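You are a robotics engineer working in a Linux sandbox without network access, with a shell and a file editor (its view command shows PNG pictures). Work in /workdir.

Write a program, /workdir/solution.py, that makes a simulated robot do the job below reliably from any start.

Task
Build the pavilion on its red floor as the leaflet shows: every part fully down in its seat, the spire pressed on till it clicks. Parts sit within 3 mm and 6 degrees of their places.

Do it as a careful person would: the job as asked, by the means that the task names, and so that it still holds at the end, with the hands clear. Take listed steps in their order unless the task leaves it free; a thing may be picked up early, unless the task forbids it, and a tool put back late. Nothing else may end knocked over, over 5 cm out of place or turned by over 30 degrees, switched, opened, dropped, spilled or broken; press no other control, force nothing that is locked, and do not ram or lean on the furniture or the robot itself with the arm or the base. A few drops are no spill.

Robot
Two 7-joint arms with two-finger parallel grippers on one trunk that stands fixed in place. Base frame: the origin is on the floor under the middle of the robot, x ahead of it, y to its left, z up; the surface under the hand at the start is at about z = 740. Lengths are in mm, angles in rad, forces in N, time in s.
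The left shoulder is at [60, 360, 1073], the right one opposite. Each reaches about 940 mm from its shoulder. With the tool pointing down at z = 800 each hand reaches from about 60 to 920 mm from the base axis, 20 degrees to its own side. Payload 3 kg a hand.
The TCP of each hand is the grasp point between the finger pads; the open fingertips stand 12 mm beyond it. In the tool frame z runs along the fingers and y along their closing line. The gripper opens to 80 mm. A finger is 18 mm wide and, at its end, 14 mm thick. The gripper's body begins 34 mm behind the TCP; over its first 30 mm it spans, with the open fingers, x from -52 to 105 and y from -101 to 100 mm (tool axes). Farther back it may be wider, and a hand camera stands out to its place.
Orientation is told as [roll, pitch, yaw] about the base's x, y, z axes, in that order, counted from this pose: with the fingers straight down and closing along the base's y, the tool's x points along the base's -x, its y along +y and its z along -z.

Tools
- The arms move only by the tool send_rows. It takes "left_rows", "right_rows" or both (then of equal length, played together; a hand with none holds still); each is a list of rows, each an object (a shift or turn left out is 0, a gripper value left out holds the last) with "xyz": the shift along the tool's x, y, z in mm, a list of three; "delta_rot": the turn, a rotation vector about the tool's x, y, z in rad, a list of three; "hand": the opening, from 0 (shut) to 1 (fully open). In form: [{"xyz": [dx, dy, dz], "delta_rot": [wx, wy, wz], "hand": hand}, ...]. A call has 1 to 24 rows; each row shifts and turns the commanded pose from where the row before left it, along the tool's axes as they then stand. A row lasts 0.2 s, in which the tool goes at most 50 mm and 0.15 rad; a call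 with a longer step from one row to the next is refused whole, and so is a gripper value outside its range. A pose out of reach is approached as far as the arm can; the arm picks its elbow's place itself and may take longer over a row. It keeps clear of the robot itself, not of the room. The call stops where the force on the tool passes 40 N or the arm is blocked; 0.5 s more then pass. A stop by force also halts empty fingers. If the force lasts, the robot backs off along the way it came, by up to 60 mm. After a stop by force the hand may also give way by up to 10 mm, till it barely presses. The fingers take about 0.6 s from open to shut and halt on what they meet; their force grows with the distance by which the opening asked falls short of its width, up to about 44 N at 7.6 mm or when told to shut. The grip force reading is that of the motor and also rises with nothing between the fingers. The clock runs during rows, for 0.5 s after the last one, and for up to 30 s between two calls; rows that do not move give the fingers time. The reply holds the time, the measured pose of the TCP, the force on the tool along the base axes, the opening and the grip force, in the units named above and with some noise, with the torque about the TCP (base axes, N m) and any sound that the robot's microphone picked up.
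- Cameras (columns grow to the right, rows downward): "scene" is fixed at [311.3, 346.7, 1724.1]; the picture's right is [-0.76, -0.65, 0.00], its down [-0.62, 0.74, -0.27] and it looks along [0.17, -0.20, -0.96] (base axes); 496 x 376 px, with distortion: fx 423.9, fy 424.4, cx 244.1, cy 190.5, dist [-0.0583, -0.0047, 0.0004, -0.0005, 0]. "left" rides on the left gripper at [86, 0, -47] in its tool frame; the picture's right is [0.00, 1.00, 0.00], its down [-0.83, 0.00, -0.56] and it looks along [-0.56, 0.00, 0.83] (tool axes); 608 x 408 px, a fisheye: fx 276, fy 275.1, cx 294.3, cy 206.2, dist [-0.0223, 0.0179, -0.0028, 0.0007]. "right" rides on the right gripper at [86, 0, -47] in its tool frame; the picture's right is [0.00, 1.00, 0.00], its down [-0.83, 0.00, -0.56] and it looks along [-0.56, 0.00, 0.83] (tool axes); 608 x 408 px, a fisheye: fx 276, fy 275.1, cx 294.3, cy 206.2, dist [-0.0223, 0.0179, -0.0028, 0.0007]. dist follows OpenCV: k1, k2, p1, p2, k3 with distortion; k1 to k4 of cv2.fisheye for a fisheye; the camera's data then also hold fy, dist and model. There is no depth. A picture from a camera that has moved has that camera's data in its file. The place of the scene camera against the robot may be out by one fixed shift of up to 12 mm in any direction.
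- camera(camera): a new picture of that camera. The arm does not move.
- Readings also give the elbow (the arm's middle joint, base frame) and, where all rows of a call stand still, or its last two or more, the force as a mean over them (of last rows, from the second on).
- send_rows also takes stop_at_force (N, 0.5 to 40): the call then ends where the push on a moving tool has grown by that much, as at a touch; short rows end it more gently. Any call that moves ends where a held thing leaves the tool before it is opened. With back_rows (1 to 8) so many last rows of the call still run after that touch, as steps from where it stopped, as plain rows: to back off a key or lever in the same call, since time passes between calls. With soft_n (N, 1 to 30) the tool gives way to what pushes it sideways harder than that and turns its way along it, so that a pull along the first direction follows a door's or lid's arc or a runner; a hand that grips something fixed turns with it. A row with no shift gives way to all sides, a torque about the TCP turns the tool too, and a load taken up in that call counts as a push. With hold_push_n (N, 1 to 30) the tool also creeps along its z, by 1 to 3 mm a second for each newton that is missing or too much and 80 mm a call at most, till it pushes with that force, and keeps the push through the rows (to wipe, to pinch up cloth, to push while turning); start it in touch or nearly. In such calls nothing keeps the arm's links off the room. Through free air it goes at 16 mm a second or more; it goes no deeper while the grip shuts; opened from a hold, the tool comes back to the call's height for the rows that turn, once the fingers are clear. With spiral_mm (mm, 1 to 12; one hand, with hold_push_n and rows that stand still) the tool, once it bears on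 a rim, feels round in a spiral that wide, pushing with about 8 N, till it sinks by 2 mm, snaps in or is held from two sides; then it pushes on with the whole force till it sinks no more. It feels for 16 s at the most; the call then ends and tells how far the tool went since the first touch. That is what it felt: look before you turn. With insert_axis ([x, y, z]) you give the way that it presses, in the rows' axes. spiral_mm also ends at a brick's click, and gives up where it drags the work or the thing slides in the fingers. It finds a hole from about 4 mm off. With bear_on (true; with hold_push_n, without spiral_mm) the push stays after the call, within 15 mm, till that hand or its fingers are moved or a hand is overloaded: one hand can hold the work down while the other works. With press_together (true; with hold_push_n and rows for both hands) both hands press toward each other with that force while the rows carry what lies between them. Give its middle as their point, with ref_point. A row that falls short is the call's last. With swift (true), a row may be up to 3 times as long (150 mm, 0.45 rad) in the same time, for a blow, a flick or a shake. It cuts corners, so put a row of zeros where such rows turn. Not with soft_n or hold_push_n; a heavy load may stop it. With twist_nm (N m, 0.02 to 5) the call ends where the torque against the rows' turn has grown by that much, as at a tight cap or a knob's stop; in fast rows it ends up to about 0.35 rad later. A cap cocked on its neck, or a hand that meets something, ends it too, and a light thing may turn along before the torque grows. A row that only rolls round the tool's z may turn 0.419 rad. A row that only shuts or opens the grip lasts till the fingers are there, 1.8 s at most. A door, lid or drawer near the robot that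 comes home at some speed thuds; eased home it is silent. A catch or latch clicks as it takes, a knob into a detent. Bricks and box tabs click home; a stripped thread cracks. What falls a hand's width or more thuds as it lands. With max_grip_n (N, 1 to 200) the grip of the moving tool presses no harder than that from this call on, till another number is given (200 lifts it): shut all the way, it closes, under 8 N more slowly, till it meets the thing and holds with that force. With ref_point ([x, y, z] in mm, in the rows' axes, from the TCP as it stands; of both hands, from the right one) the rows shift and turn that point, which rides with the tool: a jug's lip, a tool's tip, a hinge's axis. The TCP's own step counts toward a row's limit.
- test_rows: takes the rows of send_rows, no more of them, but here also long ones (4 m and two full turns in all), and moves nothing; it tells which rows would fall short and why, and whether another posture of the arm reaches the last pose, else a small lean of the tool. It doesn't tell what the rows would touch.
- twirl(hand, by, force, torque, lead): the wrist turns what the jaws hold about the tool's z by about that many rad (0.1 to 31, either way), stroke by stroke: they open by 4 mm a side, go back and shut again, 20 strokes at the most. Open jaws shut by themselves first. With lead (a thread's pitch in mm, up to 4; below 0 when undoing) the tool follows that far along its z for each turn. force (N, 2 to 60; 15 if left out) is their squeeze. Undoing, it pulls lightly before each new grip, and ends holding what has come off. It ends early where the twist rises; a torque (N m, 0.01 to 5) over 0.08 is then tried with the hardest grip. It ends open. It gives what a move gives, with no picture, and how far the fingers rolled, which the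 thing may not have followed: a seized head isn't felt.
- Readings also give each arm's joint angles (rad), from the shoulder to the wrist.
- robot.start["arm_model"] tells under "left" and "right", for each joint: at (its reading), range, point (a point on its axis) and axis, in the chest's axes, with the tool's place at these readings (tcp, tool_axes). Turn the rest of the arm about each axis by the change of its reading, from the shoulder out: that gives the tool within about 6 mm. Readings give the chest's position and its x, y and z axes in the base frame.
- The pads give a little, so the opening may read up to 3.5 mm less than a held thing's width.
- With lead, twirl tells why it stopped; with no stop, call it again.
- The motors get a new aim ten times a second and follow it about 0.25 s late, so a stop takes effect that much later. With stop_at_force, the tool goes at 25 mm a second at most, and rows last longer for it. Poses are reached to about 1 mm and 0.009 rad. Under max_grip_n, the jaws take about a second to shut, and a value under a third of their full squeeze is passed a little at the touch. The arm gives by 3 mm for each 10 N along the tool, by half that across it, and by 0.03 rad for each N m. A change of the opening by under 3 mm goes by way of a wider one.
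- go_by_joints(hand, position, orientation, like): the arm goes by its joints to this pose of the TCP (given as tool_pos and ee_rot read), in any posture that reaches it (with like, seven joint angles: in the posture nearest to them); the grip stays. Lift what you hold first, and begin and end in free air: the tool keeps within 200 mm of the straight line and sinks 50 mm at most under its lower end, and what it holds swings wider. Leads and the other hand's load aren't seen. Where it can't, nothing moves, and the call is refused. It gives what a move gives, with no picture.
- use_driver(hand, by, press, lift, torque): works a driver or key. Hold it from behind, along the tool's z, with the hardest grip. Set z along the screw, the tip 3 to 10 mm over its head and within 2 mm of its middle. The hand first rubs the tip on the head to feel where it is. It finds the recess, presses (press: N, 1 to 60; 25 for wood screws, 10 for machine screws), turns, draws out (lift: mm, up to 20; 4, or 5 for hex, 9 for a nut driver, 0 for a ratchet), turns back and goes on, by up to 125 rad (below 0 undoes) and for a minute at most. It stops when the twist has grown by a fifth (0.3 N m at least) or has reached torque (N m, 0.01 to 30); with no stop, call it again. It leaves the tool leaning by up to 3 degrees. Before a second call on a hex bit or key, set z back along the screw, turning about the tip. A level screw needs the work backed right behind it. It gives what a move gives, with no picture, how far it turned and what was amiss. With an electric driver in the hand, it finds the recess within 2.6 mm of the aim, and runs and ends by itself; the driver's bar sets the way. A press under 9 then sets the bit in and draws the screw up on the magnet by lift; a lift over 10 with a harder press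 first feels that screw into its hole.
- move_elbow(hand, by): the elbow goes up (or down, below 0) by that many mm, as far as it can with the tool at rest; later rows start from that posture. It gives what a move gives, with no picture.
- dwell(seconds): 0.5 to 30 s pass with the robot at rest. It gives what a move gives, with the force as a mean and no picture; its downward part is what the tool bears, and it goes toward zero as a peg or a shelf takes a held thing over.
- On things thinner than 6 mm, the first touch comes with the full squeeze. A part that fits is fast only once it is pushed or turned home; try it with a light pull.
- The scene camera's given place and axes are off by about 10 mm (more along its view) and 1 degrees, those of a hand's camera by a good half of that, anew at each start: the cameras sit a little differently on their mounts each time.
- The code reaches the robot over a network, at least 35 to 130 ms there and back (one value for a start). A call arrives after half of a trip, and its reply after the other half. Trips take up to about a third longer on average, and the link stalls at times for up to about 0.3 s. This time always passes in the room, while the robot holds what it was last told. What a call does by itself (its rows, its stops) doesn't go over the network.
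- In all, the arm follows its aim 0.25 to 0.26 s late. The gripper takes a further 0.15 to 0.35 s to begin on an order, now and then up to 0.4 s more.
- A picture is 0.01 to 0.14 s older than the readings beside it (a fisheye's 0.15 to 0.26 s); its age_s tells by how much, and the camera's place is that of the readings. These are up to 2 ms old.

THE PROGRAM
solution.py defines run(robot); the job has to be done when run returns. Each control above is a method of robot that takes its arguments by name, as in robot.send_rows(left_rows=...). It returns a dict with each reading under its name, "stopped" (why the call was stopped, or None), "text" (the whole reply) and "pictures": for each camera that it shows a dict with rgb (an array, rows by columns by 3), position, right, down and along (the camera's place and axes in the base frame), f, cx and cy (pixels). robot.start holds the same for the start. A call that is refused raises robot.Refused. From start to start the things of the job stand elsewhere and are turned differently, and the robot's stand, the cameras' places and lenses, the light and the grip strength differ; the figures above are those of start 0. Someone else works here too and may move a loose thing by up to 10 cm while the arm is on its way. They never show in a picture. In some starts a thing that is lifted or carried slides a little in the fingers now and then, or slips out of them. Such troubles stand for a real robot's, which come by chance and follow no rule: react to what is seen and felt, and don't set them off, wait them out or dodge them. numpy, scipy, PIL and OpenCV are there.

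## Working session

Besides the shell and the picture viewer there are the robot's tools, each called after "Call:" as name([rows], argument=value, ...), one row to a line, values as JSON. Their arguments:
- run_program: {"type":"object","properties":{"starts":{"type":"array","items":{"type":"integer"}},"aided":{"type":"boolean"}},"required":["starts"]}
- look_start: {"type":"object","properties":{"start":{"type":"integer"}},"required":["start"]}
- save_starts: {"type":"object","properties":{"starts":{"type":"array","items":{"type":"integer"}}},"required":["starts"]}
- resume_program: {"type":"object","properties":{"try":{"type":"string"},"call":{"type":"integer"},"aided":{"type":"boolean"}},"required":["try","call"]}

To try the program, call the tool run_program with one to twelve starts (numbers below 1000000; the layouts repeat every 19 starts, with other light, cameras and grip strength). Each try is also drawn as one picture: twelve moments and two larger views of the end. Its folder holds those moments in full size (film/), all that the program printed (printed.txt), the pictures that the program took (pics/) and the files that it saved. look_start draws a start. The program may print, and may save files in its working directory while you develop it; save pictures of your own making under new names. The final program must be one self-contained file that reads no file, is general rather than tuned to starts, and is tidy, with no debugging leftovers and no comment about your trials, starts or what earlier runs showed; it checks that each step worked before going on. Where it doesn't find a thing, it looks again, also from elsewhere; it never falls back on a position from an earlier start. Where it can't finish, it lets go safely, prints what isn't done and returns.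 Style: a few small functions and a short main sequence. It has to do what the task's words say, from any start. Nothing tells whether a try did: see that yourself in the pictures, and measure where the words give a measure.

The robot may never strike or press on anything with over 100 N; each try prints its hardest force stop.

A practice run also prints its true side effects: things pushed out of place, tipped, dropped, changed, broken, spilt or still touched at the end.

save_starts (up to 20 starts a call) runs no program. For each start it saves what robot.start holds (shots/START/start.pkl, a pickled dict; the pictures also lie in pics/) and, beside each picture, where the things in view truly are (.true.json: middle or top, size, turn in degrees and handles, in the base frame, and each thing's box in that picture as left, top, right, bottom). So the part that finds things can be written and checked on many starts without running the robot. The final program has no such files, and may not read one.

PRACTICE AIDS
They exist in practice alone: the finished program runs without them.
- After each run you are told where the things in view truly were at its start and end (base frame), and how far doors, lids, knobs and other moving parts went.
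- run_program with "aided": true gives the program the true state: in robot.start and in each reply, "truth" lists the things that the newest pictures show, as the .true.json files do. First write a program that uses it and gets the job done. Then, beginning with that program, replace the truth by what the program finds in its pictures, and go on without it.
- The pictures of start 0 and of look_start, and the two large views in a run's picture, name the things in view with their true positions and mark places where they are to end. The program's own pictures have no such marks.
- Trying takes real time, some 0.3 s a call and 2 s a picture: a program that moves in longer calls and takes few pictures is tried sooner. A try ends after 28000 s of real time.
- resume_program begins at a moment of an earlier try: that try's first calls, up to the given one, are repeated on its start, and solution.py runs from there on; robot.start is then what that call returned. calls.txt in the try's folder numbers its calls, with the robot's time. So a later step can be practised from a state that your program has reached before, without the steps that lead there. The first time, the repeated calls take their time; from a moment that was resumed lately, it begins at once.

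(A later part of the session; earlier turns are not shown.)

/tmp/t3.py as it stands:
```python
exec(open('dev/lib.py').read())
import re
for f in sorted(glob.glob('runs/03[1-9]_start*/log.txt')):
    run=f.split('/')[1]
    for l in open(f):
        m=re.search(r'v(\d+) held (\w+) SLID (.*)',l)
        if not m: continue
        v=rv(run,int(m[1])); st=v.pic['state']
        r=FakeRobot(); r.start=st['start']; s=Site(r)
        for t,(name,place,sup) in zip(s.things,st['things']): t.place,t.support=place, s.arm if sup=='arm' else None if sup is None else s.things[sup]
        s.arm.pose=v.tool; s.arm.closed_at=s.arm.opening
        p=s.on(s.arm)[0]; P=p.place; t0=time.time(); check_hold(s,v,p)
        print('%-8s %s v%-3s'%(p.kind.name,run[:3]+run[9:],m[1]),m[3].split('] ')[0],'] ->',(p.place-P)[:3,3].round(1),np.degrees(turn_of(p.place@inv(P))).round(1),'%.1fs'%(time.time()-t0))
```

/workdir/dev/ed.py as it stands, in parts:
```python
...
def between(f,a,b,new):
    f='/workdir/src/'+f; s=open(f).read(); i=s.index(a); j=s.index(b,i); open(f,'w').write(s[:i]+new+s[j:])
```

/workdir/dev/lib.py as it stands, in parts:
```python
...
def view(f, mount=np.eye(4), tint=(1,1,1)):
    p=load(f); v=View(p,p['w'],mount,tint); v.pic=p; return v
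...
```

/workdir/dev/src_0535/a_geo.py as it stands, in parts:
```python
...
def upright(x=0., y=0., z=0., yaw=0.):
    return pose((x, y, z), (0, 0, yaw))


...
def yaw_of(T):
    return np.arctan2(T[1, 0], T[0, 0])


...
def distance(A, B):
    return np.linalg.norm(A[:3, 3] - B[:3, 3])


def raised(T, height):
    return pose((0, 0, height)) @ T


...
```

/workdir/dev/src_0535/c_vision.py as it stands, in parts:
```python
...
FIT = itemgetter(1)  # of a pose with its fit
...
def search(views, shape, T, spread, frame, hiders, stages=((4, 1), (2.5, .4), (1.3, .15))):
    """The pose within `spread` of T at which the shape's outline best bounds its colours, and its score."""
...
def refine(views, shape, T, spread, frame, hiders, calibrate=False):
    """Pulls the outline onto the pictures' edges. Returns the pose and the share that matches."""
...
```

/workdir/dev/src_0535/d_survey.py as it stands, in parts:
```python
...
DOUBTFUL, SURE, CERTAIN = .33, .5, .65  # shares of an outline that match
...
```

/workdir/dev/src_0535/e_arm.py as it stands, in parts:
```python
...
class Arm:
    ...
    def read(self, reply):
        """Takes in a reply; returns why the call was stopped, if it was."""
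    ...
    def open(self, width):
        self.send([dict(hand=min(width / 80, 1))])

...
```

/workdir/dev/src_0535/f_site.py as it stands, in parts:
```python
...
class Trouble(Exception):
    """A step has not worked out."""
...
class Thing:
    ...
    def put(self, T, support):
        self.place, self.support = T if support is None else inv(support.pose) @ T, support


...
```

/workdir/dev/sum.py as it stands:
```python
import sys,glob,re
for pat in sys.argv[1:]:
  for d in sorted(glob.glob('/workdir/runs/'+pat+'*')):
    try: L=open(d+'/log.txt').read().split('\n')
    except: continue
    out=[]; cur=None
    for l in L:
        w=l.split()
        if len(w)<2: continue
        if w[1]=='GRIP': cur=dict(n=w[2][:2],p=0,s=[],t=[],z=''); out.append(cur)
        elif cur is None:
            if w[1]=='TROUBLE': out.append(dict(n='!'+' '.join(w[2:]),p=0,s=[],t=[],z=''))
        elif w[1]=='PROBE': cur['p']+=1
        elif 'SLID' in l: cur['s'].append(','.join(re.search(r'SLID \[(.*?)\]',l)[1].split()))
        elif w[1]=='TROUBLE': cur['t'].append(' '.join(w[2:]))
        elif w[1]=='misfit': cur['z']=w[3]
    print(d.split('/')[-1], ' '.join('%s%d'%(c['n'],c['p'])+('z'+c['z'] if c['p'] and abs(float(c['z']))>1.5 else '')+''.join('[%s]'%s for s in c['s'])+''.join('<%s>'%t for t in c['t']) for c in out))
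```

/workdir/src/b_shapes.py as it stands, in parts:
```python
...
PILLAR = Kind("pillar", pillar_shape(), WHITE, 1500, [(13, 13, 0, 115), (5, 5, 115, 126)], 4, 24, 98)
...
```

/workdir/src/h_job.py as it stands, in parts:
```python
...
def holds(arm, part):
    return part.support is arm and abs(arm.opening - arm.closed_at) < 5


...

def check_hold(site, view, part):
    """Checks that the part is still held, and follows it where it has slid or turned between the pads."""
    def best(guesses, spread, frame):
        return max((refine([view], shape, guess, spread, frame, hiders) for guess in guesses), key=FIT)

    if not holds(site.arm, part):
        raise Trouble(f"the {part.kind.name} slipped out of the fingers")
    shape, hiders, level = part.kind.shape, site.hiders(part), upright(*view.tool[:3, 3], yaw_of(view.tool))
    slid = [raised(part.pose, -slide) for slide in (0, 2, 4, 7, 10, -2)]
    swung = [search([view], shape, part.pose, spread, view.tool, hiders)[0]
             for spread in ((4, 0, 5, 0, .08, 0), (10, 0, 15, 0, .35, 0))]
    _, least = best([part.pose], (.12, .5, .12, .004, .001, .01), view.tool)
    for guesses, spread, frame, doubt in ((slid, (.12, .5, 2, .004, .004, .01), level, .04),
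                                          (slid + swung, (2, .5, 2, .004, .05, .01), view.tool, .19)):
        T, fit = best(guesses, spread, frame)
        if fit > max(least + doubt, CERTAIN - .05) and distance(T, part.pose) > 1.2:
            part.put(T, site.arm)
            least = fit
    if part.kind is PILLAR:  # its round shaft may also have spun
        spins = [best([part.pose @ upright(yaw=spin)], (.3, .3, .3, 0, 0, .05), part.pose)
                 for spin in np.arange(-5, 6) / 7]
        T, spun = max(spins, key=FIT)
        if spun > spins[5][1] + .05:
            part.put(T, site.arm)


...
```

```bash
cd /workdir && python3 - <<'E'
exec(open('dev/ed.py').read())
between('h_job.py','def check_hold(','    if part.kind is PILLAR:  # its round','''def check_hold(site, view, part):
    """Checks that the part is still held, and follows it where it has slid or turned between the pads."""
    def best(guesses, spread, frame, doubt=0.):
        T, fit = max((refine([view], shape, guess, spread, frame, hiders) for guess in guesses), key=FIT)
        return T, fit - doubt if not doubt or fit > CERTAIN - .05 and distance(T, part.pose) > 1.2 else 0

    if not holds(site.arm, part):
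        raise Trouble(f"the {part.kind.name} slipped out of the fingers")
    shape, hiders, level = part.kind.shape, site.hiders(part), upright(*view.tool[:3, 3], yaw_of(view.tool))
    slid = [raised(part.pose, -slide) for slide in (0, 2, 4, 7, 10, -2)]
    swung = [search([view], shape, part.pose, spread, view.tool, hiders)[0]
             for spread in ((4, 0, 5, 0, .08, 0), (10, 0, 15, 0, .35, 0))]
    T, moved = max(best(slid, (.12, .5, 2, .004, .004, .01), level, .04),
                   best(slid + swung, (2, .5, 2, .004, .05, .01), view.tool, .18), key=FIT)
    if moved > best([part.pose], (.12, .5, .12, .004, .001, .01), view.tool)[1]:
        part.put(T, site.arm)
''')
E
python3 /tmp/t3.py | sort -s -k1,1 | cut -c1-100 | grep -v "^roof" | grep "dome\|railing\|spire\|urn\|v171\|v106"; grep -A12 "v96 held dome" runs/034_start126/log.txt | grep -v swing | cut -c1-120
```

```text
dome     033113 v91  [-0.9  0.1  1.  ] -> [-0.9  0.1  1. ] [-0.   0.1 -0. ] 0.5s
dome     033113 v107 [-1.3 -0.1  0.3 ] -> [0. 0. 0.] [-0.  0.  0.] 0.6s
dome     033113 v119 [-0.9  0.   1.3 ] -> [-1.2  0.   1.7] [-0.1 -0.  -0.1] 0.6s
dome     033115 v91  [ 3.2 -0.   2.5 ] -> [ 3.2 -0.   2.5] [-0.1  1.3 -0.4] 0.6s
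dome     034126 v96  [ 2.  -0.1  1.3 ] -> [ 2.  -0.1  1.3] [0.1 0.3 0.2] 0.6s
pillar   036137 v106 [ 0.4 -0.   0.4 ] -> [0. 0. 0.] [-0.  0.  0.] 1.1s
pillar   036137 v171 [-1.1  0.7  3.2 ] -> [-0.7  0.6  3.1] [-0.3 -0.4 -0.1] 1.1s
railing  03187 v24  [ 1.9  0.2 -1.2 ] -> [0. 0. 0.] [ 0.  0. -0.] 0.4s
railing  03189 v46  [ 0.1 -0.1  2.  ] -> [ 0.  -0.1  2.1] [-0.   0.   0.3] 0.3s
railing  032104 v53  [ 0.6 -0.1  7.4 ] -> [ 0.1 -0.1  7.6] [0.  0.1 0.3] 0.4s
railing  033111 v24  [ 2.3  0.2 -1.2 ] -> [0. 0. 0.] [ 0.  0. -0.] 0.4s
railing  034133 v36  [0.1 0.  9.8 ] -> [0.1 0.  9.6] [-0.   0.   0.2] 0.5s
railing  034133 v37  [ 2.4 -0.   2.8 ] -> [ 0.2 -0.1  4.2] [-0.1  0.1  0. ] 0.5s
railing  036134 v28  [ 2.2 -0.3 -1.  ] -> [0. 0. 0.] [ 0. -0.  0.] 0.3s
railing  036134 v38  [ 2.2 -0.3 -1.6 ] -> [0. 0. 0.] [0. 0. 0.] 0.3s
railing  039129 v39  [ 0.3 -0.1  8.  ] -> [ 0.1 -0.   7.9] [0.1 0.  0.1] 0.3s
railing  039133 v36  [ 0.4 -0.  -0.8 ] -> [0. 0. 0.] [ 0. -0. -0.] 0.3s
railing  039134 v26  [ 2.1 -0.4  1.3 ] -> [-0.  -0.2  2.2] [ 0.  -0.   0.2] 0.3s
railing  039134 v30  [ 0.1 -0.3  4.8 ] -> [ 0.1 -0.3  4.8] [0.1 0.  0.4] 0.4s
railing  039134 v54  [ 2.3 -0.4 -1.8 ] -> [0. 0. 0.] [-0.  0.  0.] 0.4s
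spire    03186 v99  [-1.7  0.1  0.3 ] -> [0. 0. 0.] [-0. -0. -0.] 0.3s
spire    033114 v107 [-1.9 -0.   0.7 ] -> [0. 0. 0.] [-0.  0. -0.] 0.4s
spire    036124 v100 [-2.1 -0.1  0.5 ] -> [-2.2 -0.1  0.6] [0.1 0.7 0.1] 0.3s
urn      03195 v15  [ 0.7  0.  -0.7 ] -> [0. 0. 0.] [ 0. -0.  0.] 0.5s
urn      03196 v17  [ 0.  -0.   0.3 ] -> [0. 0. 0.] [ 0. -0.  0.] 0.5s
urn      033114 v15  [ 0.4 -0.   0.  ] -> [0. 0. 0.] [-0. -0. -0.] 0.6s
urn      033117 v18  [ 1.  -0.3 -1.3 ] -> [0. 0. 0.] [-0.  0. -0.] 0.5s
urn      034133 v16  [ 1.7 -1.  -0.3 ] -> [ 1.6 -1.  -0.2] [0.3 1.2 0.3] 0.6s
urn      039128 v14  [ 0.9  0.  -0.7 ] -> [0. 0. 0.] [-0.  0.  0.] 0.4s
 574   v96 held dome SLID [ 2.  -0.1  1.3] [0.1 0.3 0.2]
 574   v96 spot roof 0.95 d [ 0.1 -0.9  0.   0.   0.  -0. ] [564.2 124.4 868. ]
 574   misfit 2.50 34.9 0.009 [ 2.  -0.5]
 577   v97 held dome
 577   v97 spot roof 0.94 d [-0.   0.1  0.   0.   0.   0.1] [564.1 124.5 868. ]
 577   misfit 0.25 11.4 0.009 [-0.1  0.2]
 579   v98 held dome
 579   v98 spot roof 0.95 d [ 0.2  0.1  0.   0.   0.  -0. ] [564.4 124.6 868. ]
 579   misfit 1.19 0.3 0.009 [-0.8  0.6]
 581   PROBE F [ 0.5  0.1 -1. ] [ 0.3  0.  -0.5]
 584   REPLY the force on the tool changed by a [] F [ 0.  -0.2  0.5] w 51.5
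 584   misfit 0.17 -0.0 0.007 [0.1 0. ]
 587   v99 spot roof 0.96 d [-0.3  0.   0.   0.   0.  -0.1] [564.1 124.7 868. ]
```

```bash
cd /workdir && python3 - <<'E'
exec(open('dev/ed.py').read())
between('h_job.py','def check_hold(','    if part.kind is PILLAR:  # its round','''def check_hold(site, view, part):
    """Checks that the part is still held, and follows it where it has slid or turned between the pads."""
    def best(guesses, spread, frame):
        return max((refine([view], shape, guess, spread, frame, hiders) for guess in guesses), key=FIT)

    if not holds(site.arm, part):
        raise Trouble(f"the {part.kind.name} slipped out of the fingers")
    shape, before, hiders = part.kind.shape, part.pose, site.hiders(part)
    slid = [raised(before, -slide) for slide in (0, 2, 4, 7, 10, -2)]
    swung = [search([view], shape, before, spread, view.tool, hiders)[0]
             for spread in ((4, 0, 5, 0, .08, 0), (10, 0, 15, 0, .35, 0))]
    _, least = best([before], (.12, .5, .12, .004, .001, .01), view.tool)
    level = upright(*view.tool[:3, 3], yaw_of(view.tool))
    for (T, fit), doubt in ((best(slid, (.12, .5, 2, .004, .004, .01), level), .04),
                            (best(slid + swung, (2, .5, 2, .004, .05, .01), view.tool), .18)):
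        if fit > max(least + doubt, CERTAIN - .05) and distance(T, before) > 1.2:
            part.put(T, site.arm)
            least = fit - doubt
''')
E
python3 /tmp/t3.py | sort -s -k1,1 | cut -c1-100 | grep "dome\|v171\|036134"; dev/build.sh
```

```text
dome     033113 v91  [-0.9  0.1  1.  ] -> [-0.9  0.1  1. ] [-0.   0.1 -0. ] 0.5s
dome     033113 v107 [-1.3 -0.1  0.3 ] -> [0. 0. 0.] [-0.  0.  0.] 0.4s
dome     033113 v119 [-0.9  0.   1.3 ] -> [-1.2  0.   1.7] [-0.1 -0.  -0.1] 0.6s
dome     033115 v91  [ 3.2 -0.   2.5 ] -> [ 3.2 -0.   2.5] [-0.1  1.3 -0.4] 0.6s
dome     034126 v96  [ 2.  -0.1  1.3 ] -> [ 2.  -0.1  1.3] [0.1 0.3 0.2] 0.6s
pillar   036134 v81  [ 0.7 -0.7  4.3 ] -> [ 0.6 -0.7  4. ] [ 0.4  0.3 -0.1] 1.3s
pillar   036137 v171 [-1.1  0.7  3.2 ] -> [-0.7  0.6  3.1] [-0.3 -0.4 -0.1] 1.0s
railing  036134 v28  [ 2.2 -0.3 -1.  ] -> [0. 0. 0.] [ 0. -0.  0.] 0.4s
railing  036134 v38  [ 2.2 -0.3 -1.6 ] -> [0. 0. 0.] [0. 0. 0.] 0.5s
1645 solution.py
```

Call:
run_program(starts=[140,141,142,143,144,145,146,147,148,149,150,151])

```text
start 140: the program ran to its end; ended at 598 s after 314 calls; force stops 0; side effects: none; picture: runs/047_start140/film.png
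truly, at the start (base frame, mm): pavilion floor middle [638.0, 260.0, 754.0], turned 19.0 degrees; foam pillar middle [529.0, 509.0, 811.0], turned -101.0 degrees; foam pillar middle [515.0, 439.0, 811.0], turned -101.0 degrees; foam pillar middle [637.0, 488.0, 811.0], turned -101.0 degrees; foam pillar middle [622.0, 417.0, 811.0], turned -101.0 degrees; foam railing middle [445.0, 526.0, 776.0], turned -101.0 degrees; foam railing middle [431.0, 455.0, 776.0], turned -101.0 degrees; flower urn middle [416.0, 257.0, 776.0], turned -36.0 degrees; pavilion roof middle [552.0, 49.0, 763.0], turned -71.0 degrees; onion dome middle [396.0, 63.0, 770.0], turned 92.0 degrees; spire middle [495.0, 253.0, 758.0], turned -140.0 degrees; drying block middle [522.0, 474.0, 751.0], turned -101.0 degrees; large petal ring middle [652.0, -190.0, 745.0], turned -82.0 degrees; foam ladybird middle [507.0, -185.0, 749.0], turned -90.0 degrees; leaf pair middle [422.0, -200.0, 746.0], turned -96.0 degrees; seed disc middle [507.0, -275.0, 746.0], turned -90.0 degrees
truly, at the end (base frame, mm): pavilion floor middle [638.0, 260.0, 754.0], turned 19.0 degrees; foam pillar middle [705.0, 228.0, 816.0], turned -71.0 degrees; foam pillar middle [572.0, 292.0, 816.0], turned -72.0 degrees; foam pillar middle [607.0, 193.0, 816.0], turned -71.0 degrees; foam pillar middle [670.0, 325.0, 816.0], turned -70.0 degrees; foam railing middle [688.0, 277.0, 781.0], turned 19.0 degrees; foam railing middle [589.0, 242.0, 781.0], turned -161.0 degrees; flower urn middle [638.0, 259.0, 789.0], turned -32.0 degrees; pavilion roof middle [639.0, 260.0, 891.0], turned -71.0 degrees; onion dome middle [638.0, 260.0, 932.0], turned 67.0 degrees; spire middle [638.0, 260.0, 970.0], turned -136.0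 degrees; leaflet middle [899.0, 340.0, 873.0], turned -93.0 degrees; drying block middle [522.0, 474.0, 751.0], turned -101.0 degrees; clock stalk middle [505.0, -400.0, 787.0], turned -90.0 degrees
The pavilion is built.
END 597.9 314

start 141: the program ran to its end; ended at 855 s after 415 calls; force stops 0; side effects: none; picture: runs/047_start141/film.png
truly, at the start (base frame, mm): pavilion floor middle [548.0, 227.0, 754.0], turned -93.0 degrees; foam pillar middle [520.0, 514.0, 811.0], turned -82.0 degrees; foam pillar middle [530.0, 443.0, 811.0], turned -82.0 degrees; foam pillar middle [629.0, 530.0, 811.0], turned -82.0 degrees; foam pillar middle [639.0, 458.0, 811.0], turned -82.0 degrees; foam railing middle [436.0, 502.0, 776.0], turned -82.0 degrees; foam railing middle [446.0, 430.0, 776.0], turned -82.0 degrees; flower urn middle [408.0, 326.0, 776.0], turned 114.0 degrees; pavilion roof middle [724.0, -8.0, 763.0], turned 171.0 degrees; onion dome middle [458.0, 17.0, 770.0], turned 115.0 degrees; spire middle [623.0, 114.0, 758.0], turned 58.0 degrees; drying block middle [525.0, 478.0, 751.0], turned -82.0 degrees; foam ladybird middle [507.0, -235.0, 749.0], turned -90.0 degrees; large petal ring middle [652.0, -240.0, 745.0], turned -82.0 degrees; leaf pair middle [422.0, -250.0, 746.0], turned -96.0 degrees
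truly, at the end (base frame, mm): pavilion floor middle [550.0, 226.0, 754.0], turned -93.0 degrees; foam pillar middle [599.0, 171.0, 816.0], turned -4.0 degrees; foam pillar middle [500.0, 281.0, 816.0], turned -94.0 degrees; foam pillar middle [605.0, 275.0, 816.0], turned 86.0 degrees; foam pillar middle [495.0, 177.0, 816.0], turned -93.0 degrees; foam railing middle [553.0, 279.0, 781.0], turned -93.0 degrees; foam railing middle [547.0, 174.0, 781.0], turned -94.0 degrees; flower urn middle [550.0, 226.0, 789.0], turned 111.0 degrees; pavilion roof middle [550.0, 226.0, 891.0], turned 177.0 degrees; onion dome middle [550.0, 225.0, 932.0], turned 16.0 degrees; spire middle [550.0, 225.0, 970.0], turned 86.0 degrees; drying block middle [526.0, 462.0, 751.0], turned -76.0 degrees; clock stalk middle [505.0, -450.0, 787.0], turned -90.0 degrees; seed disc middle [507.0, -325.0, 746.0], turned -90.0 degrees; leaf pair middle [422.0, -250.0, 746.0], turned -96.0 degrees
Trouble: the dome is not where it was
The pavilion is built.
END 855.1 415

start 142: the program ran to its end; ended at 609 s after 334 calls; force stops 0; side effects: none; picture: runs/047_start142/film.png
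truly, at the start (base frame, mm): pavilion floor middle [657.0, 228.0, 754.0], turned 147.0 degrees; foam pillar middle [710.0, 492.0, 811.0], turned -97.0 degrees; foam pillar middle [700.0, 420.0, 811.0], turned -97.0 degrees; foam pillar middle [819.0, 478.0, 811.0], turned -97.0 degrees; foam pillar middle [810.0, 406.0, 811.0], turned -97.0 degrees; foam railing middle [625.0, 503.0, 776.0], turned -97.0 degrees; foam railing middle [616.0, 431.0, 776.0], turned -97.0 degrees; flower urn middle [820.0, 270.0, 776.0], turned 36.0 degrees; pavilion roof middle [723.0, 18.0, 763.0], turned -83.0 degrees; onion dome middle [563.0, 20.0, 770.0], turned 102.0 degrees; spire middle [495.0, -97.0, 758.0], turned -168.0 degrees; drying block middle [705.0, 456.0, 751.0], turned -97.0 degrees; leaf pair middle [522.0, -250.0, 746.0], turned -96.0 degrees; foam ladybird middle [607.0, -235.0, 749.0], turned -90.0 degrees
truly, at the end (base frame, mm): pavilion floor middle [657.0, 228.0, 754.0], turned 147.0 degrees; foam pillar middle [641.0, 299.0, 816.0], turned -123.0 degrees; foam pillar middle [674.0, 156.0, 816.0], turned -123.0 degrees; foam pillar middle [729.0, 244.0, 816.0], turned -123.0 degrees; foam pillar middle [586.0, 212.0, 816.0], turned -123.0 degrees; flower urn middle [658.0, 227.0, 789.0], turned 34.0 degrees; pavilion roof middle [657.0, 227.0, 891.0], turned -33.0 degrees; onion dome middle [657.0, 227.0, 932.0], turned 114.0 degrees; spire middle [657.0, 227.0, 970.0], turned -156.0 degrees; drying block middle [706.0, 451.0, 751.0], turned -95.0 degrees; leaflet middle [981.0, 153.0, 873.0], turned -93.0 degrees
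The pavilion is built.
END 609.0 334

start 143: the program ran to its end; ended at 578 s after 328 calls; force stops 0; side effects: none; picture: runs/047_start143/film.png
truly, at the start (base frame, mm): pavilion floor middle [605.0, 190.0, 754.0], turned -72.0 degrees; foam pillar middle [607.0, 454.0, 811.0], turned -80.0 degrees; foam pillar middle [619.0, 383.0, 811.0], turned -80.0 degrees; foam pillar middle [716.0, 473.0, 811.0], turned -80.0 degrees; foam pillar middle [728.0, 402.0, 811.0], turned -80.0 degrees; foam railing middle [524.0, 440.0, 776.0], turned -80.0 degrees; foam railing middle [536.0, 369.0, 776.0], turned -80.0 degrees; flower urn middle [433.0, 57.0, 776.0], turned 99.0 degrees; pavilion roof middle [576.0, -77.0, 763.0], turned -23.0 degrees; onion dome middle [432.0, 263.0, 770.0], turned -4.0 degrees; spire middle [707.0, 57.0, 758.0], turned -15.0 degrees; leaflet middle [876.0, 151.0, 873.0], turned -91.0 degrees; large petal ring middle [652.0, -290.0, 745.0], turned -82.0 degrees; foam ladybird middle [507.0, -285.0, 749.0], turned -90.0 degrees; drying block middle [613.0, 419.0, 751.0], turned -80.0 degrees; leaf pair middle [422.0, -300.0, 746.0], turned -96.0 degrees
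truly, at the end (base frame, mm): pavilion floor middle [605.0, 189.0, 754.0], turned -73.0 degrees; foam pillar middle [670.0, 155.0, 816.0], turned 17.0 degrees; foam pillar middle [540.0, 224.0, 816.0], turned -73.0 degrees; foam pillar middle [639.0, 254.0, 816.0], turned 17.0 degrees; foam pillar middle [571.0, 124.0, 816.0], turned -73.0 degrees; foam railing middle [590.0, 239.0, 781.0], turned -73.0 degrees; foam railing middle [620.0, 140.0, 781.0], turned 107.0 degrees; flower urn middle [605.0, 189.0, 789.0], turned 102.0 degrees; pavilion roof middle [605.0, 189.0, 891.0], turned -73.0 degrees; onion dome middle [606.0, 189.0, 932.0], turned -17.0 degrees; spire middle [606.0, 189.0, 970.0], turned -19.0 degrees; leaflet middle [876.0, 151.0, 873.0], turned -91.0 degrees; drying block middle [613.0, 419.0, 751.0], turned -80.0 degrees; leaf pair middle [422.0, -300.0, 746.0], turned -96.0 degrees; clock stalk middle [505.0, -500.0, 787.0], turned -90.0 degrees; seed disc middle [507.0, -375.0, 746.0], turned -90.0 degrees
The pavilion is built.
END 578.5 328

start 144: the program ran to its end; ended at 661 s after 351 calls; force stops 0; side effects: none; picture: runs/047_start144/film.png
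truly, at the start (base frame, mm): pavilion floor middle [454.0, 180.0, 754.0], turned 177.0 degrees; foam pillar middle [464.0, 402.0, 811.0], turned -83.0 degrees; foam pillar middle [473.0, 331.0, 811.0], turned -83.0 degrees; foam pillar middle [573.0, 416.0, 811.0], turned -83.0 degrees; foam pillar middle [582.0, 344.0, 811.0], turned -83.0 degrees; foam railing middle [380.0, 392.0, 776.0], turned -83.0 degrees; foam railing middle [389.0, 320.0, 776.0], turned -83.0 degrees; flower urn middle [364.0, -175.0, 776.0], turned 146.0 degrees; pavilion roof middle [552.0, -43.0, 763.0], turned 28.0 degrees; onion dome middle [624.0, 142.0, 770.0], turned 96.0 degrees; spire middle [341.0, -53.0, 758.0], turned 153.0 degrees; drying block middle [469.0, 366.0, 751.0], turned -83.0 degrees; foam ladybird middle [457.0, -285.0, 749.0], turned -90.0 degrees; large petal ring middle [602.0, -290.0, 745.0], turned -82.0 degrees; leaflet middle [835.0, 189.0, 873.0], turned -95.0 degrees; leaf pair middle [372.0, -300.0, 746.0], turned -96.0 degrees
truly, at the end (base frame, mm): pavilion floor middle [454.0, 180.0, 754.0], turned 177.0 degrees; foam pillar middle [508.0, 229.0, 816.0], turned 176.0 degrees; foam pillar middle [398.0, 131.0, 816.0], turned -94.0 degrees; foam pillar middle [405.0, 234.0, 816.0], turned -94.0 degrees; foam pillar middle [502.0, 125.0, 816.0], turned -93.0 degrees; foam railing middle [401.0, 182.0, 781.0], turned 177.0 degrees; foam railing middle [505.0, 177.0, 781.0], turned -3.0 degrees; flower urn middle [453.0, 179.0, 789.0], turned 122.0 degrees; pavilion roof middle [454.0, 179.0, 891.0], turned 86.0 degrees; onion dome middle [455.0, 179.0, 932.0], turned 122.0 degrees; spire middle [455.0, 179.0, 970.0], turned 164.0 degrees;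 drying block middle [469.0, 366.0, 751.0], turned -83.0 degrees; clock stalk middle [455.0, -500.0, 787.0], turned -90.0 degrees; seed disc middle [457.0, -375.0, 746.0], turned -90.0 degrees; leaf pair middle [372.0, -300.0, 746.0], turned -96.0 degrees; foam ladybird middle [457.0, -285.0, 749.0], turned -90.0 degrees
Trouble: the arm was stopped on its way
The pavilion is built.
END 661.0 351

start 145: the program ran to its end; ended at 687 s after 351 calls; force stops 0; side effects: none; picture: runs/047_start145/film.png
truly, at the start (base frame, mm): pavilion floor middle [571.0, 147.0, 754.0], turned -99.0 degrees; foam pillar middle [505.0, 407.0, 811.0], turned -109.0 degrees; foam pillar middle [482.0, 339.0, 811.0], turned -109.0 degrees; foam pillar middle [609.0, 372.0, 811.0], turned -109.0 degrees; foam pillar middle [587.0, 304.0, 811.0], turned -109.0 degrees; foam railing middle [425.0, 434.0, 776.0], turned -109.0 degrees; foam railing middle [402.0, 366.0, 776.0], turned -109.0 degrees; flower urn middle [462.0, -30.0, 776.0], turned 120.0 degrees; pavilion roof middle [698.0, -72.0, 763.0], turned 152.0 degrees; onion dome middle [391.0, 75.0, 770.0], turned 53.0 degrees; spire middle [422.0, 182.0, 758.0], turned -43.0 degrees; drying block middle [494.0, 373.0, 751.0], turned -109.0 degrees; foam ladybird middle [457.0, -285.0, 749.0], turned -90.0 degrees; leaf pair middle [372.0, -300.0, 746.0], turned -96.0 degrees
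truly, at the end (base frame, mm): pavilion floor middle [564.0, 125.0, 754.0], turned -98.0 degrees; foam pillar middle [623.0, 170.0, 816.0], turned -7.0 degrees; foam pillar middle [506.0, 80.0, 816.0], turned -98.0 degrees; foam pillar middle [609.0, 66.0, 816.0], turned -98.0 degrees; foam pillar middle [520.0, 183.0, 816.0], turned -97.0 degrees; foam railing middle [572.0, 176.0, 781.0], turned -98.0 degrees; foam railing middle [557.0, 73.0, 781.0], turned -98.0 degrees; flower urn middle [564.0, 124.0, 789.0], turned 142.0 degrees; pavilion roof middle [565.0, 124.0, 891.0], turned 172.0 degrees; onion dome middle [564.0, 124.0, 932.0], turned 91.0 degrees; spire middle [564.0, 124.0, 970.0], turned -35.0 degrees; clock stalk middle [455.0, -500.0, 787.0], turned -90.0 degrees; leaflet middle [821.0, 283.0, 873.0], turned -97.0 degrees; seed disc middle [457.0, -375.0, 746.0], turned -90.0 degrees; leaf pair middle [372.0, -300.0, 746.0], turned -96.0 degrees; drying block middle [494.0, 373.0, 751.0], turned -109.0 degrees
The pavilion is built.
END 686.9 351

start 146: the program ran to its end; ended at 666 s after 353 calls; force stops 0; side effects: none; picture: runs/047_start146/film.png
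truly, at the start (base frame, mm): pavilion floor middle [556.0, 235.0, 754.0], turned -72.0 degrees; foam pillar middle [570.0, 464.0, 811.0], turned -91.0 degrees; foam pillar middle [568.0, 392.0, 811.0], turned -91.0 degrees; foam pillar middle [680.0, 462.0, 811.0], turned -91.0 degrees; foam pillar middle [678.0, 390.0, 811.0], turned -91.0 degrees; foam railing middle [485.0, 466.0, 776.0], turned -91.0 degrees; foam railing middle [483.0, 394.0, 776.0], turned -91.0 degrees; flower urn middle [346.0, 51.0, 776.0], turned 168.0 degrees; pavilion roof middle [483.0, -61.0, 763.0], turned -82.0 degrees; onion dome middle [391.0, 162.0, 770.0], turned -32.0 degrees; spire middle [617.0, -34.0, 758.0], turned 156.0 degrees; leaflet middle [875.0, 235.0, 873.0], turned -91.0 degrees; drying block middle [569.0, 428.0, 751.0], turned -91.0 degrees; large petal ring middle [602.0, -290.0, 745.0], turned -82.0 degrees; foam ladybird middle [457.0, -285.0, 749.0], turned -90.0 degrees
truly, at the end (base frame, mm): pavilion floor middle [554.0, 236.0, 754.0], turned -72.0 degrees; foam pillar middle [588.0, 301.0, 816.0], turned 108.0 degrees; foam pillar middle [521.0, 170.0, 816.0], turned -72.0 degrees; foam pillar middle [619.0, 202.0, 816.0], turned 17.0 degrees; foam pillar middle [489.0, 269.0, 816.0], turned -72.0 degrees; foam railing middle [538.0, 286.0, 781.0], turned 108.0 degrees; foam railing middle [570.0, 187.0, 781.0], turned -72.0 degrees; flower urn middle [554.0, 235.0, 789.0], turned 171.0 degrees; pavilion roof middle [554.0, 236.0, 891.0], turned -72.0 degrees; onion dome middle [553.0, 236.0, 932.0], turned -58.0 degrees; spire middle [553.0, 236.0, 970.0], turned 159.0 degrees; drying block middle [579.0, 407.0, 751.0], turned -83.0 degrees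; clock stalk middle [455.0, -500.0, 787.0], turned -90.0 degrees; seed disc middle [457.0, -375.0, 746.0], turned -90.0 degrees; leaf pair middle [372.0, -300.0, 746.0], turned -96.0 degrees; leaflet middle [875.0, 235.0, 873.0], turned -91.0 degrees
Trouble: the roof is not where it was
The pavilion is built.
END 666.0 353

start 147: the program ran to its end; ended at 603 s after 332 calls; force stops 0; side effects: none; picture: runs/047_start147/film.png
truly, at the start (base frame, mm): pavilion floor middle [754.0, 181.0, 754.0], turned -180.0 degrees; foam pillar middle [588.0, 437.0, 811.0], turned -81.0 degrees; foam pillar middle [599.0, 365.0, 811.0], turned -81.0 degrees; foam pillar middle [697.0, 453.0, 811.0], turned -81.0 degrees; foam pillar middle [708.0, 382.0, 811.0], turned -81.0 degrees; foam railing middle [504.0, 424.0, 776.0], turned -81.0 degrees; foam railing middle [515.0, 353.0, 776.0], turned -81.0 degrees; flower urn middle [549.0, -219.0, 776.0], turned 89.0 degrees; pavilion roof middle [569.0, -14.0, 763.0], turned -28.0 degrees; onion dome middle [536.0, 249.0, 770.0], turned -17.0 degrees; spire middle [617.0, -156.0, 758.0], turned -44.0 degrees; drying block middle [594.0, 401.0, 751.0], turned -81.0 degrees; leaf pair middle [472.0, -300.0, 746.0], turned -96.0 degrees; foam ladybird middle [557.0, -285.0, 749.0], turned -90.0 degrees
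truly, at the end (base frame, mm): pavilion floor middle [745.0, 181.0, 754.0], turned -180.0 degrees; foam pillar middle [796.0, 233.0, 816.0], turned -90.0 degrees; foam pillar middle [694.0, 128.0, 816.0], turned -90.0 degrees; foam pillar middle [693.0, 232.0, 816.0], turned -180.0 degrees; foam pillar middle [798.0, 129.0, 816.0], turned -89.0 degrees; foam railing middle [693.0, 181.0, 781.0], turned -180.0 degrees; foam railing middle [797.0, 181.0, 781.0], turned 0.0 degrees; flower urn middle [744.0, 181.0, 789.0], turned 89.0 degrees; pavilion roof middle [745.0, 181.0, 891.0], turned 0.0 degrees; onion dome middle [746.0, 181.0, 932.0], turned 13.0 degrees; spire middle [746.0, 181.0, 970.0], turned -43.0 degrees; leaflet middle [952.0, 191.0, 873.0], turned -90.0 degrees; drying block middle [594.0, 401.0, 751.0], turned -81.0 degrees; leaf pair middle [472.0, -300.0, 746.0], turned -96.0 degrees; clock stalk middle [555.0, -500.0, 787.0], turned -90.0 degrees; seed disc middle [557.0, -375.0, 746.0], turned -90.0 degrees
The pavilion is built.
END 603.2 332

start 148: the program ran to its end; ended at 705 s after 365 calls; force stops 0; side effects: none; picture: runs/047_start148/film.png
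truly, at the start (base frame, mm): pavilion floor middle [718.0, 249.0, 754.0], turned -26.0 degrees; foam pillar middle [617.0, 511.0, 811.0], turned -90.0 degrees; foam pillar middle [617.0, 439.0, 811.0], turned -90.0 degrees; foam pillar middle [727.0, 512.0, 811.0], turned -90.0 degrees; foam pillar middle [727.0, 440.0, 811.0], turned -90.0 degrees; foam railing middle [532.0, 511.0, 776.0], turned -90.0 degrees; foam railing middle [532.0, 439.0, 776.0], turned -90.0 degrees; flower urn middle [539.0, 227.0, 776.0], turned 11.0 degrees; pavilion roof middle [672.0, -34.0, 763.0], turned 30.0 degrees; onion dome middle [547.0, 141.0, 770.0], turned -99.0 degrees; spire middle [468.0, 246.0, 758.0], turned -91.0 degrees; drying block middle [617.0, 475.0, 751.0], turned -90.0 degrees; foam ladybird middle [557.0, -235.0, 749.0], turned -90.0 degrees; leaf pair middle [472.0, -250.0, 746.0], turned -96.0 degrees
truly, at the end (base frame, mm): pavilion floor middle [716.0, 252.0, 754.0], turned -25.0 degrees; foam pillar middle [785.0, 277.0, 816.0], turned 64.0 degrees; foam pillar middle [646.0, 228.0, 816.0], turned -115.0 degrees; foam pillar middle [692.0, 322.0, 816.0], turned 154.0 degrees; foam pillar middle [740.0, 183.0, 816.0], turned -115.0 degrees; foam railing middle [669.0, 274.0, 781.0], turned 154.0 degrees; foam railing middle [763.0, 230.0, 781.0], turned -26.0 degrees; flower urn middle [716.0, 253.0, 789.0], turned 16.0 degrees; pavilion roof middle [716.0, 251.0, 891.0], turned 65.0 degrees; onion dome middle [716.0, 251.0, 932.0], turned -137.0 degrees; spire middle [716.0, 251.0, 970.0], turned -91.0 degrees; leaflet middle [958.0, 204.0, 873.0], turned -94.0 degrees; drying block middle [615.0, 452.0, 751.0], turned -86.0 degrees; clock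 stalk middle [555.0, -450.0, 787.0], turned -90.0 degrees
Trouble: the dome is not where it was
The pavilion is built.
END 705.1 365

start 149: the program ran to its end; ended at 542 s after 318 calls; force stops 0; side effects: none; picture: runs/047_start149/film.png
truly, at the start (base frame, mm): pavilion floor middle [722.0, 188.0, 754.0], turned 22.0 degrees; foam pillar middle [635.0, 450.0, 811.0], turned -83.0 degrees; foam pillar middle [644.0, 379.0, 811.0], turned -83.0 degrees; foam pillar middle [744.0, 463.0, 811.0], turned -83.0 degrees; foam pillar middle [753.0, 392.0, 811.0], turned -83.0 degrees; foam railing middle [551.0, 440.0, 776.0], turned -83.0 degrees; foam railing middle [559.0, 369.0, 776.0], turned -83.0 degrees; flower urn middle [508.0, -173.0, 776.0], turned 143.0 degrees; pavilion roof middle [675.0, -41.0, 763.0], turned 116.0 degrees; onion dome middle [517.0, 240.0, 770.0], turned 173.0 degrees; spire middle [508.0, -77.0, 758.0], turned -51.0 degrees; drying block middle [639.0, 414.0, 751.0], turned -83.0 degrees; foam ladybird middle [557.0, -285.0, 749.0], turned -90.0 degrees; leaf pair middle [472.0, -300.0, 746.0], turned -96.0 degrees; large petal ring middle [702.0, -290.0, 745.0], turned -82.0 degrees; seed disc middle [557.0, -375.0, 746.0], turned -90.0 degrees
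truly, at the end (base frame, mm): pavilion floor middle [720.0, 187.0, 754.0], turned 22.0 degrees; foam pillar middle [691.0, 119.0, 816.0], turned -68.0 degrees; foam pillar middle [750.0, 254.0, 816.0], turned -68.0 degrees; foam pillar middle [788.0, 157.0, 816.0], turned -69.0 degrees; foam pillar middle [653.0, 216.0, 816.0], turned -68.0 degrees; foam railing middle [768.0, 205.0, 781.0], turned -158.0 degrees; foam railing middle [672.0, 167.0, 781.0], turned -159.0 degrees; flower urn middle [721.0, 186.0, 789.0], turned 150.0 degrees; pavilion roof middle [719.0, 186.0, 891.0], turned 112.0 degrees; onion dome middle [719.0, 187.0, 932.0], turned 150.0 degrees; spire middle [719.0, 187.0, 970.0], turned -45.0 degrees; leaflet middle [954.0, 81.0, 873.0], turned -91.0 degrees; drying block middle [639.0, 414.0, 751.0], turned -83.0 degrees; leaf pair middle [472.0, -300.0, 746.0], turned -96.0 degrees; clock stalk middle [555.0, -500.0, 787.0], turned -90.0 degrees; seed disc middle [557.0, -375.0, 746.0], turned -90.0 degrees
The pavilion is built.
END 542.0 318

start 150: the program ran to its end; ended at 609 s after 338 calls; force stops 0; side effects: none; picture: runs/047_start150/film.png
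truly, at the start (base frame, mm): pavilion floor middle [672.0, 247.0, 754.0], turned -158.0 degrees; foam pillar middle [680.0, 486.0, 811.0], turned -82.0 degrees; foam pillar middle [690.0, 415.0, 811.0], turned -82.0 degrees; foam pillar middle [788.0, 502.0, 811.0], turned -82.0 degrees; foam pillar middle [799.0, 431.0, 811.0], turned -82.0 degrees; foam railing middle [596.0, 474.0, 776.0], turned -82.0 degrees; foam railing middle [606.0, 403.0, 776.0], turned -82.0 degrees; flower urn middle [524.0, 18.0, 776.0], turned 176.0 degrees; pavilion roof middle [798.0, -38.0, 763.0], turned -164.0 degrees; onion dome middle [501.0, 228.0, 770.0], turned -157.0 degrees; spire middle [673.0, -26.0, 758.0], turned 117.0 degrees; leaf pair middle [522.0, -250.0, 746.0], turned -96.0 degrees; foam ladybird middle [607.0, -235.0, 749.0], turned -90.0 degrees; seed disc middle [607.0, -325.0, 746.0], turned -90.0 degrees; drying block middle [685.0, 451.0, 751.0], turned -82.0 degrees; large petal ring middle [752.0, -240.0, 745.0], turned -82.0 degrees
truly, at the end (base frame, mm): pavilion floor middle [673.0, 247.0, 754.0], turned -158.0 degrees; foam pillar middle [644.0, 179.0, 816.0], turned -68.0 degrees; foam pillar middle [702.0, 314.0, 816.0], turned -68.0 degrees; foam pillar middle [741.0, 219.0, 816.0], turned -68.0 degrees; foam pillar middle [605.0, 275.0, 816.0], turned -67.0 degrees; foam railing middle [721.0, 266.0, 781.0], turned -158.0 degrees; foam railing middle [625.0, 227.0, 781.0], turned -158.0 degrees; flower urn middle [673.0, 247.0, 789.0], turned -176.0 degrees; pavilion roof middle [674.0, 246.0, 891.0], turned -158.0 degrees; onion dome middle [674.0, 245.0, 932.0], turned -167.0 degrees; spire middle [674.0, 245.0, 970.0], turned 124.0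 degrees; drying block middle [685.0, 451.0, 751.0], turned -82.0 degrees; leaflet middle [1005.0, 273.0, 873.0], turned -90.0 degrees
Trouble: the dome is not where it was
The pavilion is built.
END 609.2 338

start 151: the program ran to its end; ended at 562 s after 316 calls; force stops 0; side effects: none; picture: runs/047_start151/film.png
truly, at the start (base frame, mm): pavilion floor middle [513.0, 171.0, 754.0], turned 79.0 degrees; foam pillar middle [489.0, 410.0, 811.0], turned -84.0 degrees; foam pillar middle [496.0, 339.0, 811.0], turned -84.0 degrees; foam pillar middle [598.0, 422.0, 811.0], turned -84.0 degrees; foam pillar middle [605.0, 351.0, 811.0], turned -84.0 degrees; foam railing middle [404.0, 402.0, 776.0], turned -84.0 degrees; foam railing middle [412.0, 330.0, 776.0], turned -84.0 degrees; flower urn middle [356.0, -148.0, 776.0], turned 82.0 degrees; pavilion roof middle [665.0, -84.0, 763.0], turned 80.0 degrees; onion dome middle [451.0, -68.0, 770.0], turned -166.0 degrees; spire middle [421.0, 47.0, 758.0], turned 123.0 degrees; drying block middle [492.0, 375.0, 751.0], turned -84.0 degrees; leaflet middle [836.0, 273.0, 873.0], turned -87.0 degrees; foam ladybird middle [457.0, -285.0, 749.0], turned -90.0 degrees; large petal ring middle [602.0, -290.0, 745.0], turned -82.0 degrees; leaf pair middle [372.0, -300.0, 746.0], turned -96.0 degrees
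truly, at the end (base frame, mm): pavilion floor middle [514.0, 172.0, 754.0], turned 79.0 degrees; foam pillar middle [555.0, 111.0, 816.0], turned 78.0 degrees; foam pillar middle [473.0, 233.0, 816.0], turned -101.0 degrees; foam pillar middle [575.0, 212.0, 816.0], turned -102.0 degrees; foam pillar middle [453.0, 131.0, 816.0], turned -101.0 degrees; foam railing middle [524.0, 222.0, 781.0], turned -101.0 degrees; foam railing middle [504.0, 121.0, 781.0], turned -101.0 degrees; flower urn middle [514.0, 172.0, 789.0], turned 85.0 degrees; pavilion roof middle [514.0, 171.0, 891.0], turned 79.0 degrees; onion dome middle [513.0, 171.0, 932.0], turned -132.0 degrees; spire middle [513.0, 171.0, 970.0], turned 127.0 degrees; clock stalk middle [455.0, -500.0, 787.0], turned -90.0 degrees; drying block middle [492.0, 375.0, 751.0], turned -84.0 degrees; seed disc middle [457.0, -375.0, 746.0], turned -90.0 degrees; leaf pair middle [372.0, -300.0, 746.0], turned -96.0 degrees; leaflet middle [836.0, 273.0, 873.0], turned -87.0 degrees
The pavilion is built.
END 561.8 316
```

```bash
cd /workdir && python3 dev/sum.py 047 | cut -c1-260; grep -B6 -A25 "TROUBLE" runs/047_start144/log.txt | cut -c1-170 | head -60
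```

```text
047_start140 ur1 ra1 ra1 pi1 pi1 pi1 pi1 ro1 do1 sp1
047_start141 sp0 ur1 ra0 ra1 ra1 pi1 pi1 pi1 pi1 ro1 do0<the dome is not where it was> do1 sp1
047_start142 ur1 ra0 ra1 ra1 pi1 pi1[0.2,-0.6,3.5] pi1 pi1 ro1 do1 sp1
047_start143 ur1 ra1 ra4 pi1 pi1 pi1[-0.5,-0.2,2.4] pi1 ro1[-0.1,-0.1,10.7] do1 sp1
047_start144 ur1 ra1 ra2 pi1 pi1 pi1 pi2 ro0<the arm was stopped on its way> ro1[-0.1,0.3,8.8] do1 sp1
047_start145 ur1 ur0 ra1 ra1 pi1 pi1 pi1 pi1 ro1 do1 sp1
047_start146 ur1 ra0 ra1 ra1 pi1 pi1 pi1 pi1 ro0<the roof is not where it was> ro1 do1 sp1
047_start147 ur1 ur0 ra1 ra1 pi1 pi1 pi1 pi1 ro1 do1 sp1
047_start148 ur1 ra0 ra1 ra1 pi1 pi1[1.6,0.7,-0.7] pi1 pi1 ro1 do0<the dome is not where it was> do1 sp1
047_start149 ur1 ra1 ra1 pi1 pi1 pi1 pi1 ro1 do1 sp1
047_start150 ur1 ra1 ra1 pi1 pi2 pi1 pi1 ro1 do0<the dome is not where it was> do1 sp1
047_start151 ur1 ra1 ra1 pi1 pi1 pi1 pi1 ro1 do1 sp1
 445   closed 51.7 [-1.1  0.1  0.2]
 445   v77 spot roof 0.91 d [-0.5 -0.   0.   0.   0.  -0.1] [550.6 -43.2 740. ]
 448   v78 held roof
 454   swing [551.  -43.1 956.4] err 0.6
 457   REPLY the held thing left the tool; the  ['heard: thud'] F [ 0.6  0.7 -0.1] w 17.8
 457   swing [453.5 180.2 958.4] err 166.6
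 457 TROUBLE the arm was stopped on its way
 466   swing [ 480.  300. 1080.] err 0.4
 469   swing [ 480.  100. 1080.] err 0.8
 472   swing [ 480. -100. 1080.] err 0.1
 477   swing [ 560.  330. 1050.] err 1.2
 477 find floor True [453.4 179.6 740.0|0.0 0.0 176.6]
 477 find block True [468.6 366.5 740.0|0.0 0.0 -82.9]
 477 find dome True [623.9 142.5 740.0|0.0 0.0 -0.1]
 477 find spire True [341.6 -52.4 740.0|0.0 0.0 0.0]
 477   spots [[520.0, 3.0, 777.0], [587.0, 31.0, 772.0], [604.0, -65.0, 750.0], [472.0, 60.0, 866.0]]
 500   swing [487.    2.  922.8] err 1.3
 506   swing [542.   57.  922.8] err 1.0
 509   swing [544.8   0.5 932. ] err 0.5
 509    toppled_fits [83, 84, 85]
 509    standing_fits [83, 84, 85] ('0.89', '[541.7 2.2 740.0|0.0 0.0 -2.1]')
 509 SEEK roof [541.7   2.2 740. ] tilt 0
 509 GRIP roof 0.2 at [541.7   2.2 740. ] tilt 0 h [-0.  0. 29.] 52 True yaw,pitch [132.9   0.   -0. ]
 531   swing [541.7   2.2 848. ] err 0.7
 531   v86 spot roof 0.96 d [ 0.1 -0.8  0.   0.   0.   0. ] [541.8   1.4 740. ]
 534   v87 spot roof 0.96 d [-0.1  0.   0.   0.   0.  -0. ] [541.7   1.4 740. ]
 538   v88 spot roof 0.91 d [ 0. -0.  0.  0.  0. -0.] [541.7   1.4 740. ]
 542   closed 51.8 [-0.4  0.1 -1. ]
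 542   v89 spot roof 0.72 d [-0.2 -0.4  0.   0.   0.   0.2] [541.5   1.  740. ]
 545   v90 held roof
 548   swing [542.3   1.4 958.4] err 0.8
 550   swing [453.4 180.  958.4] err 0.3
```

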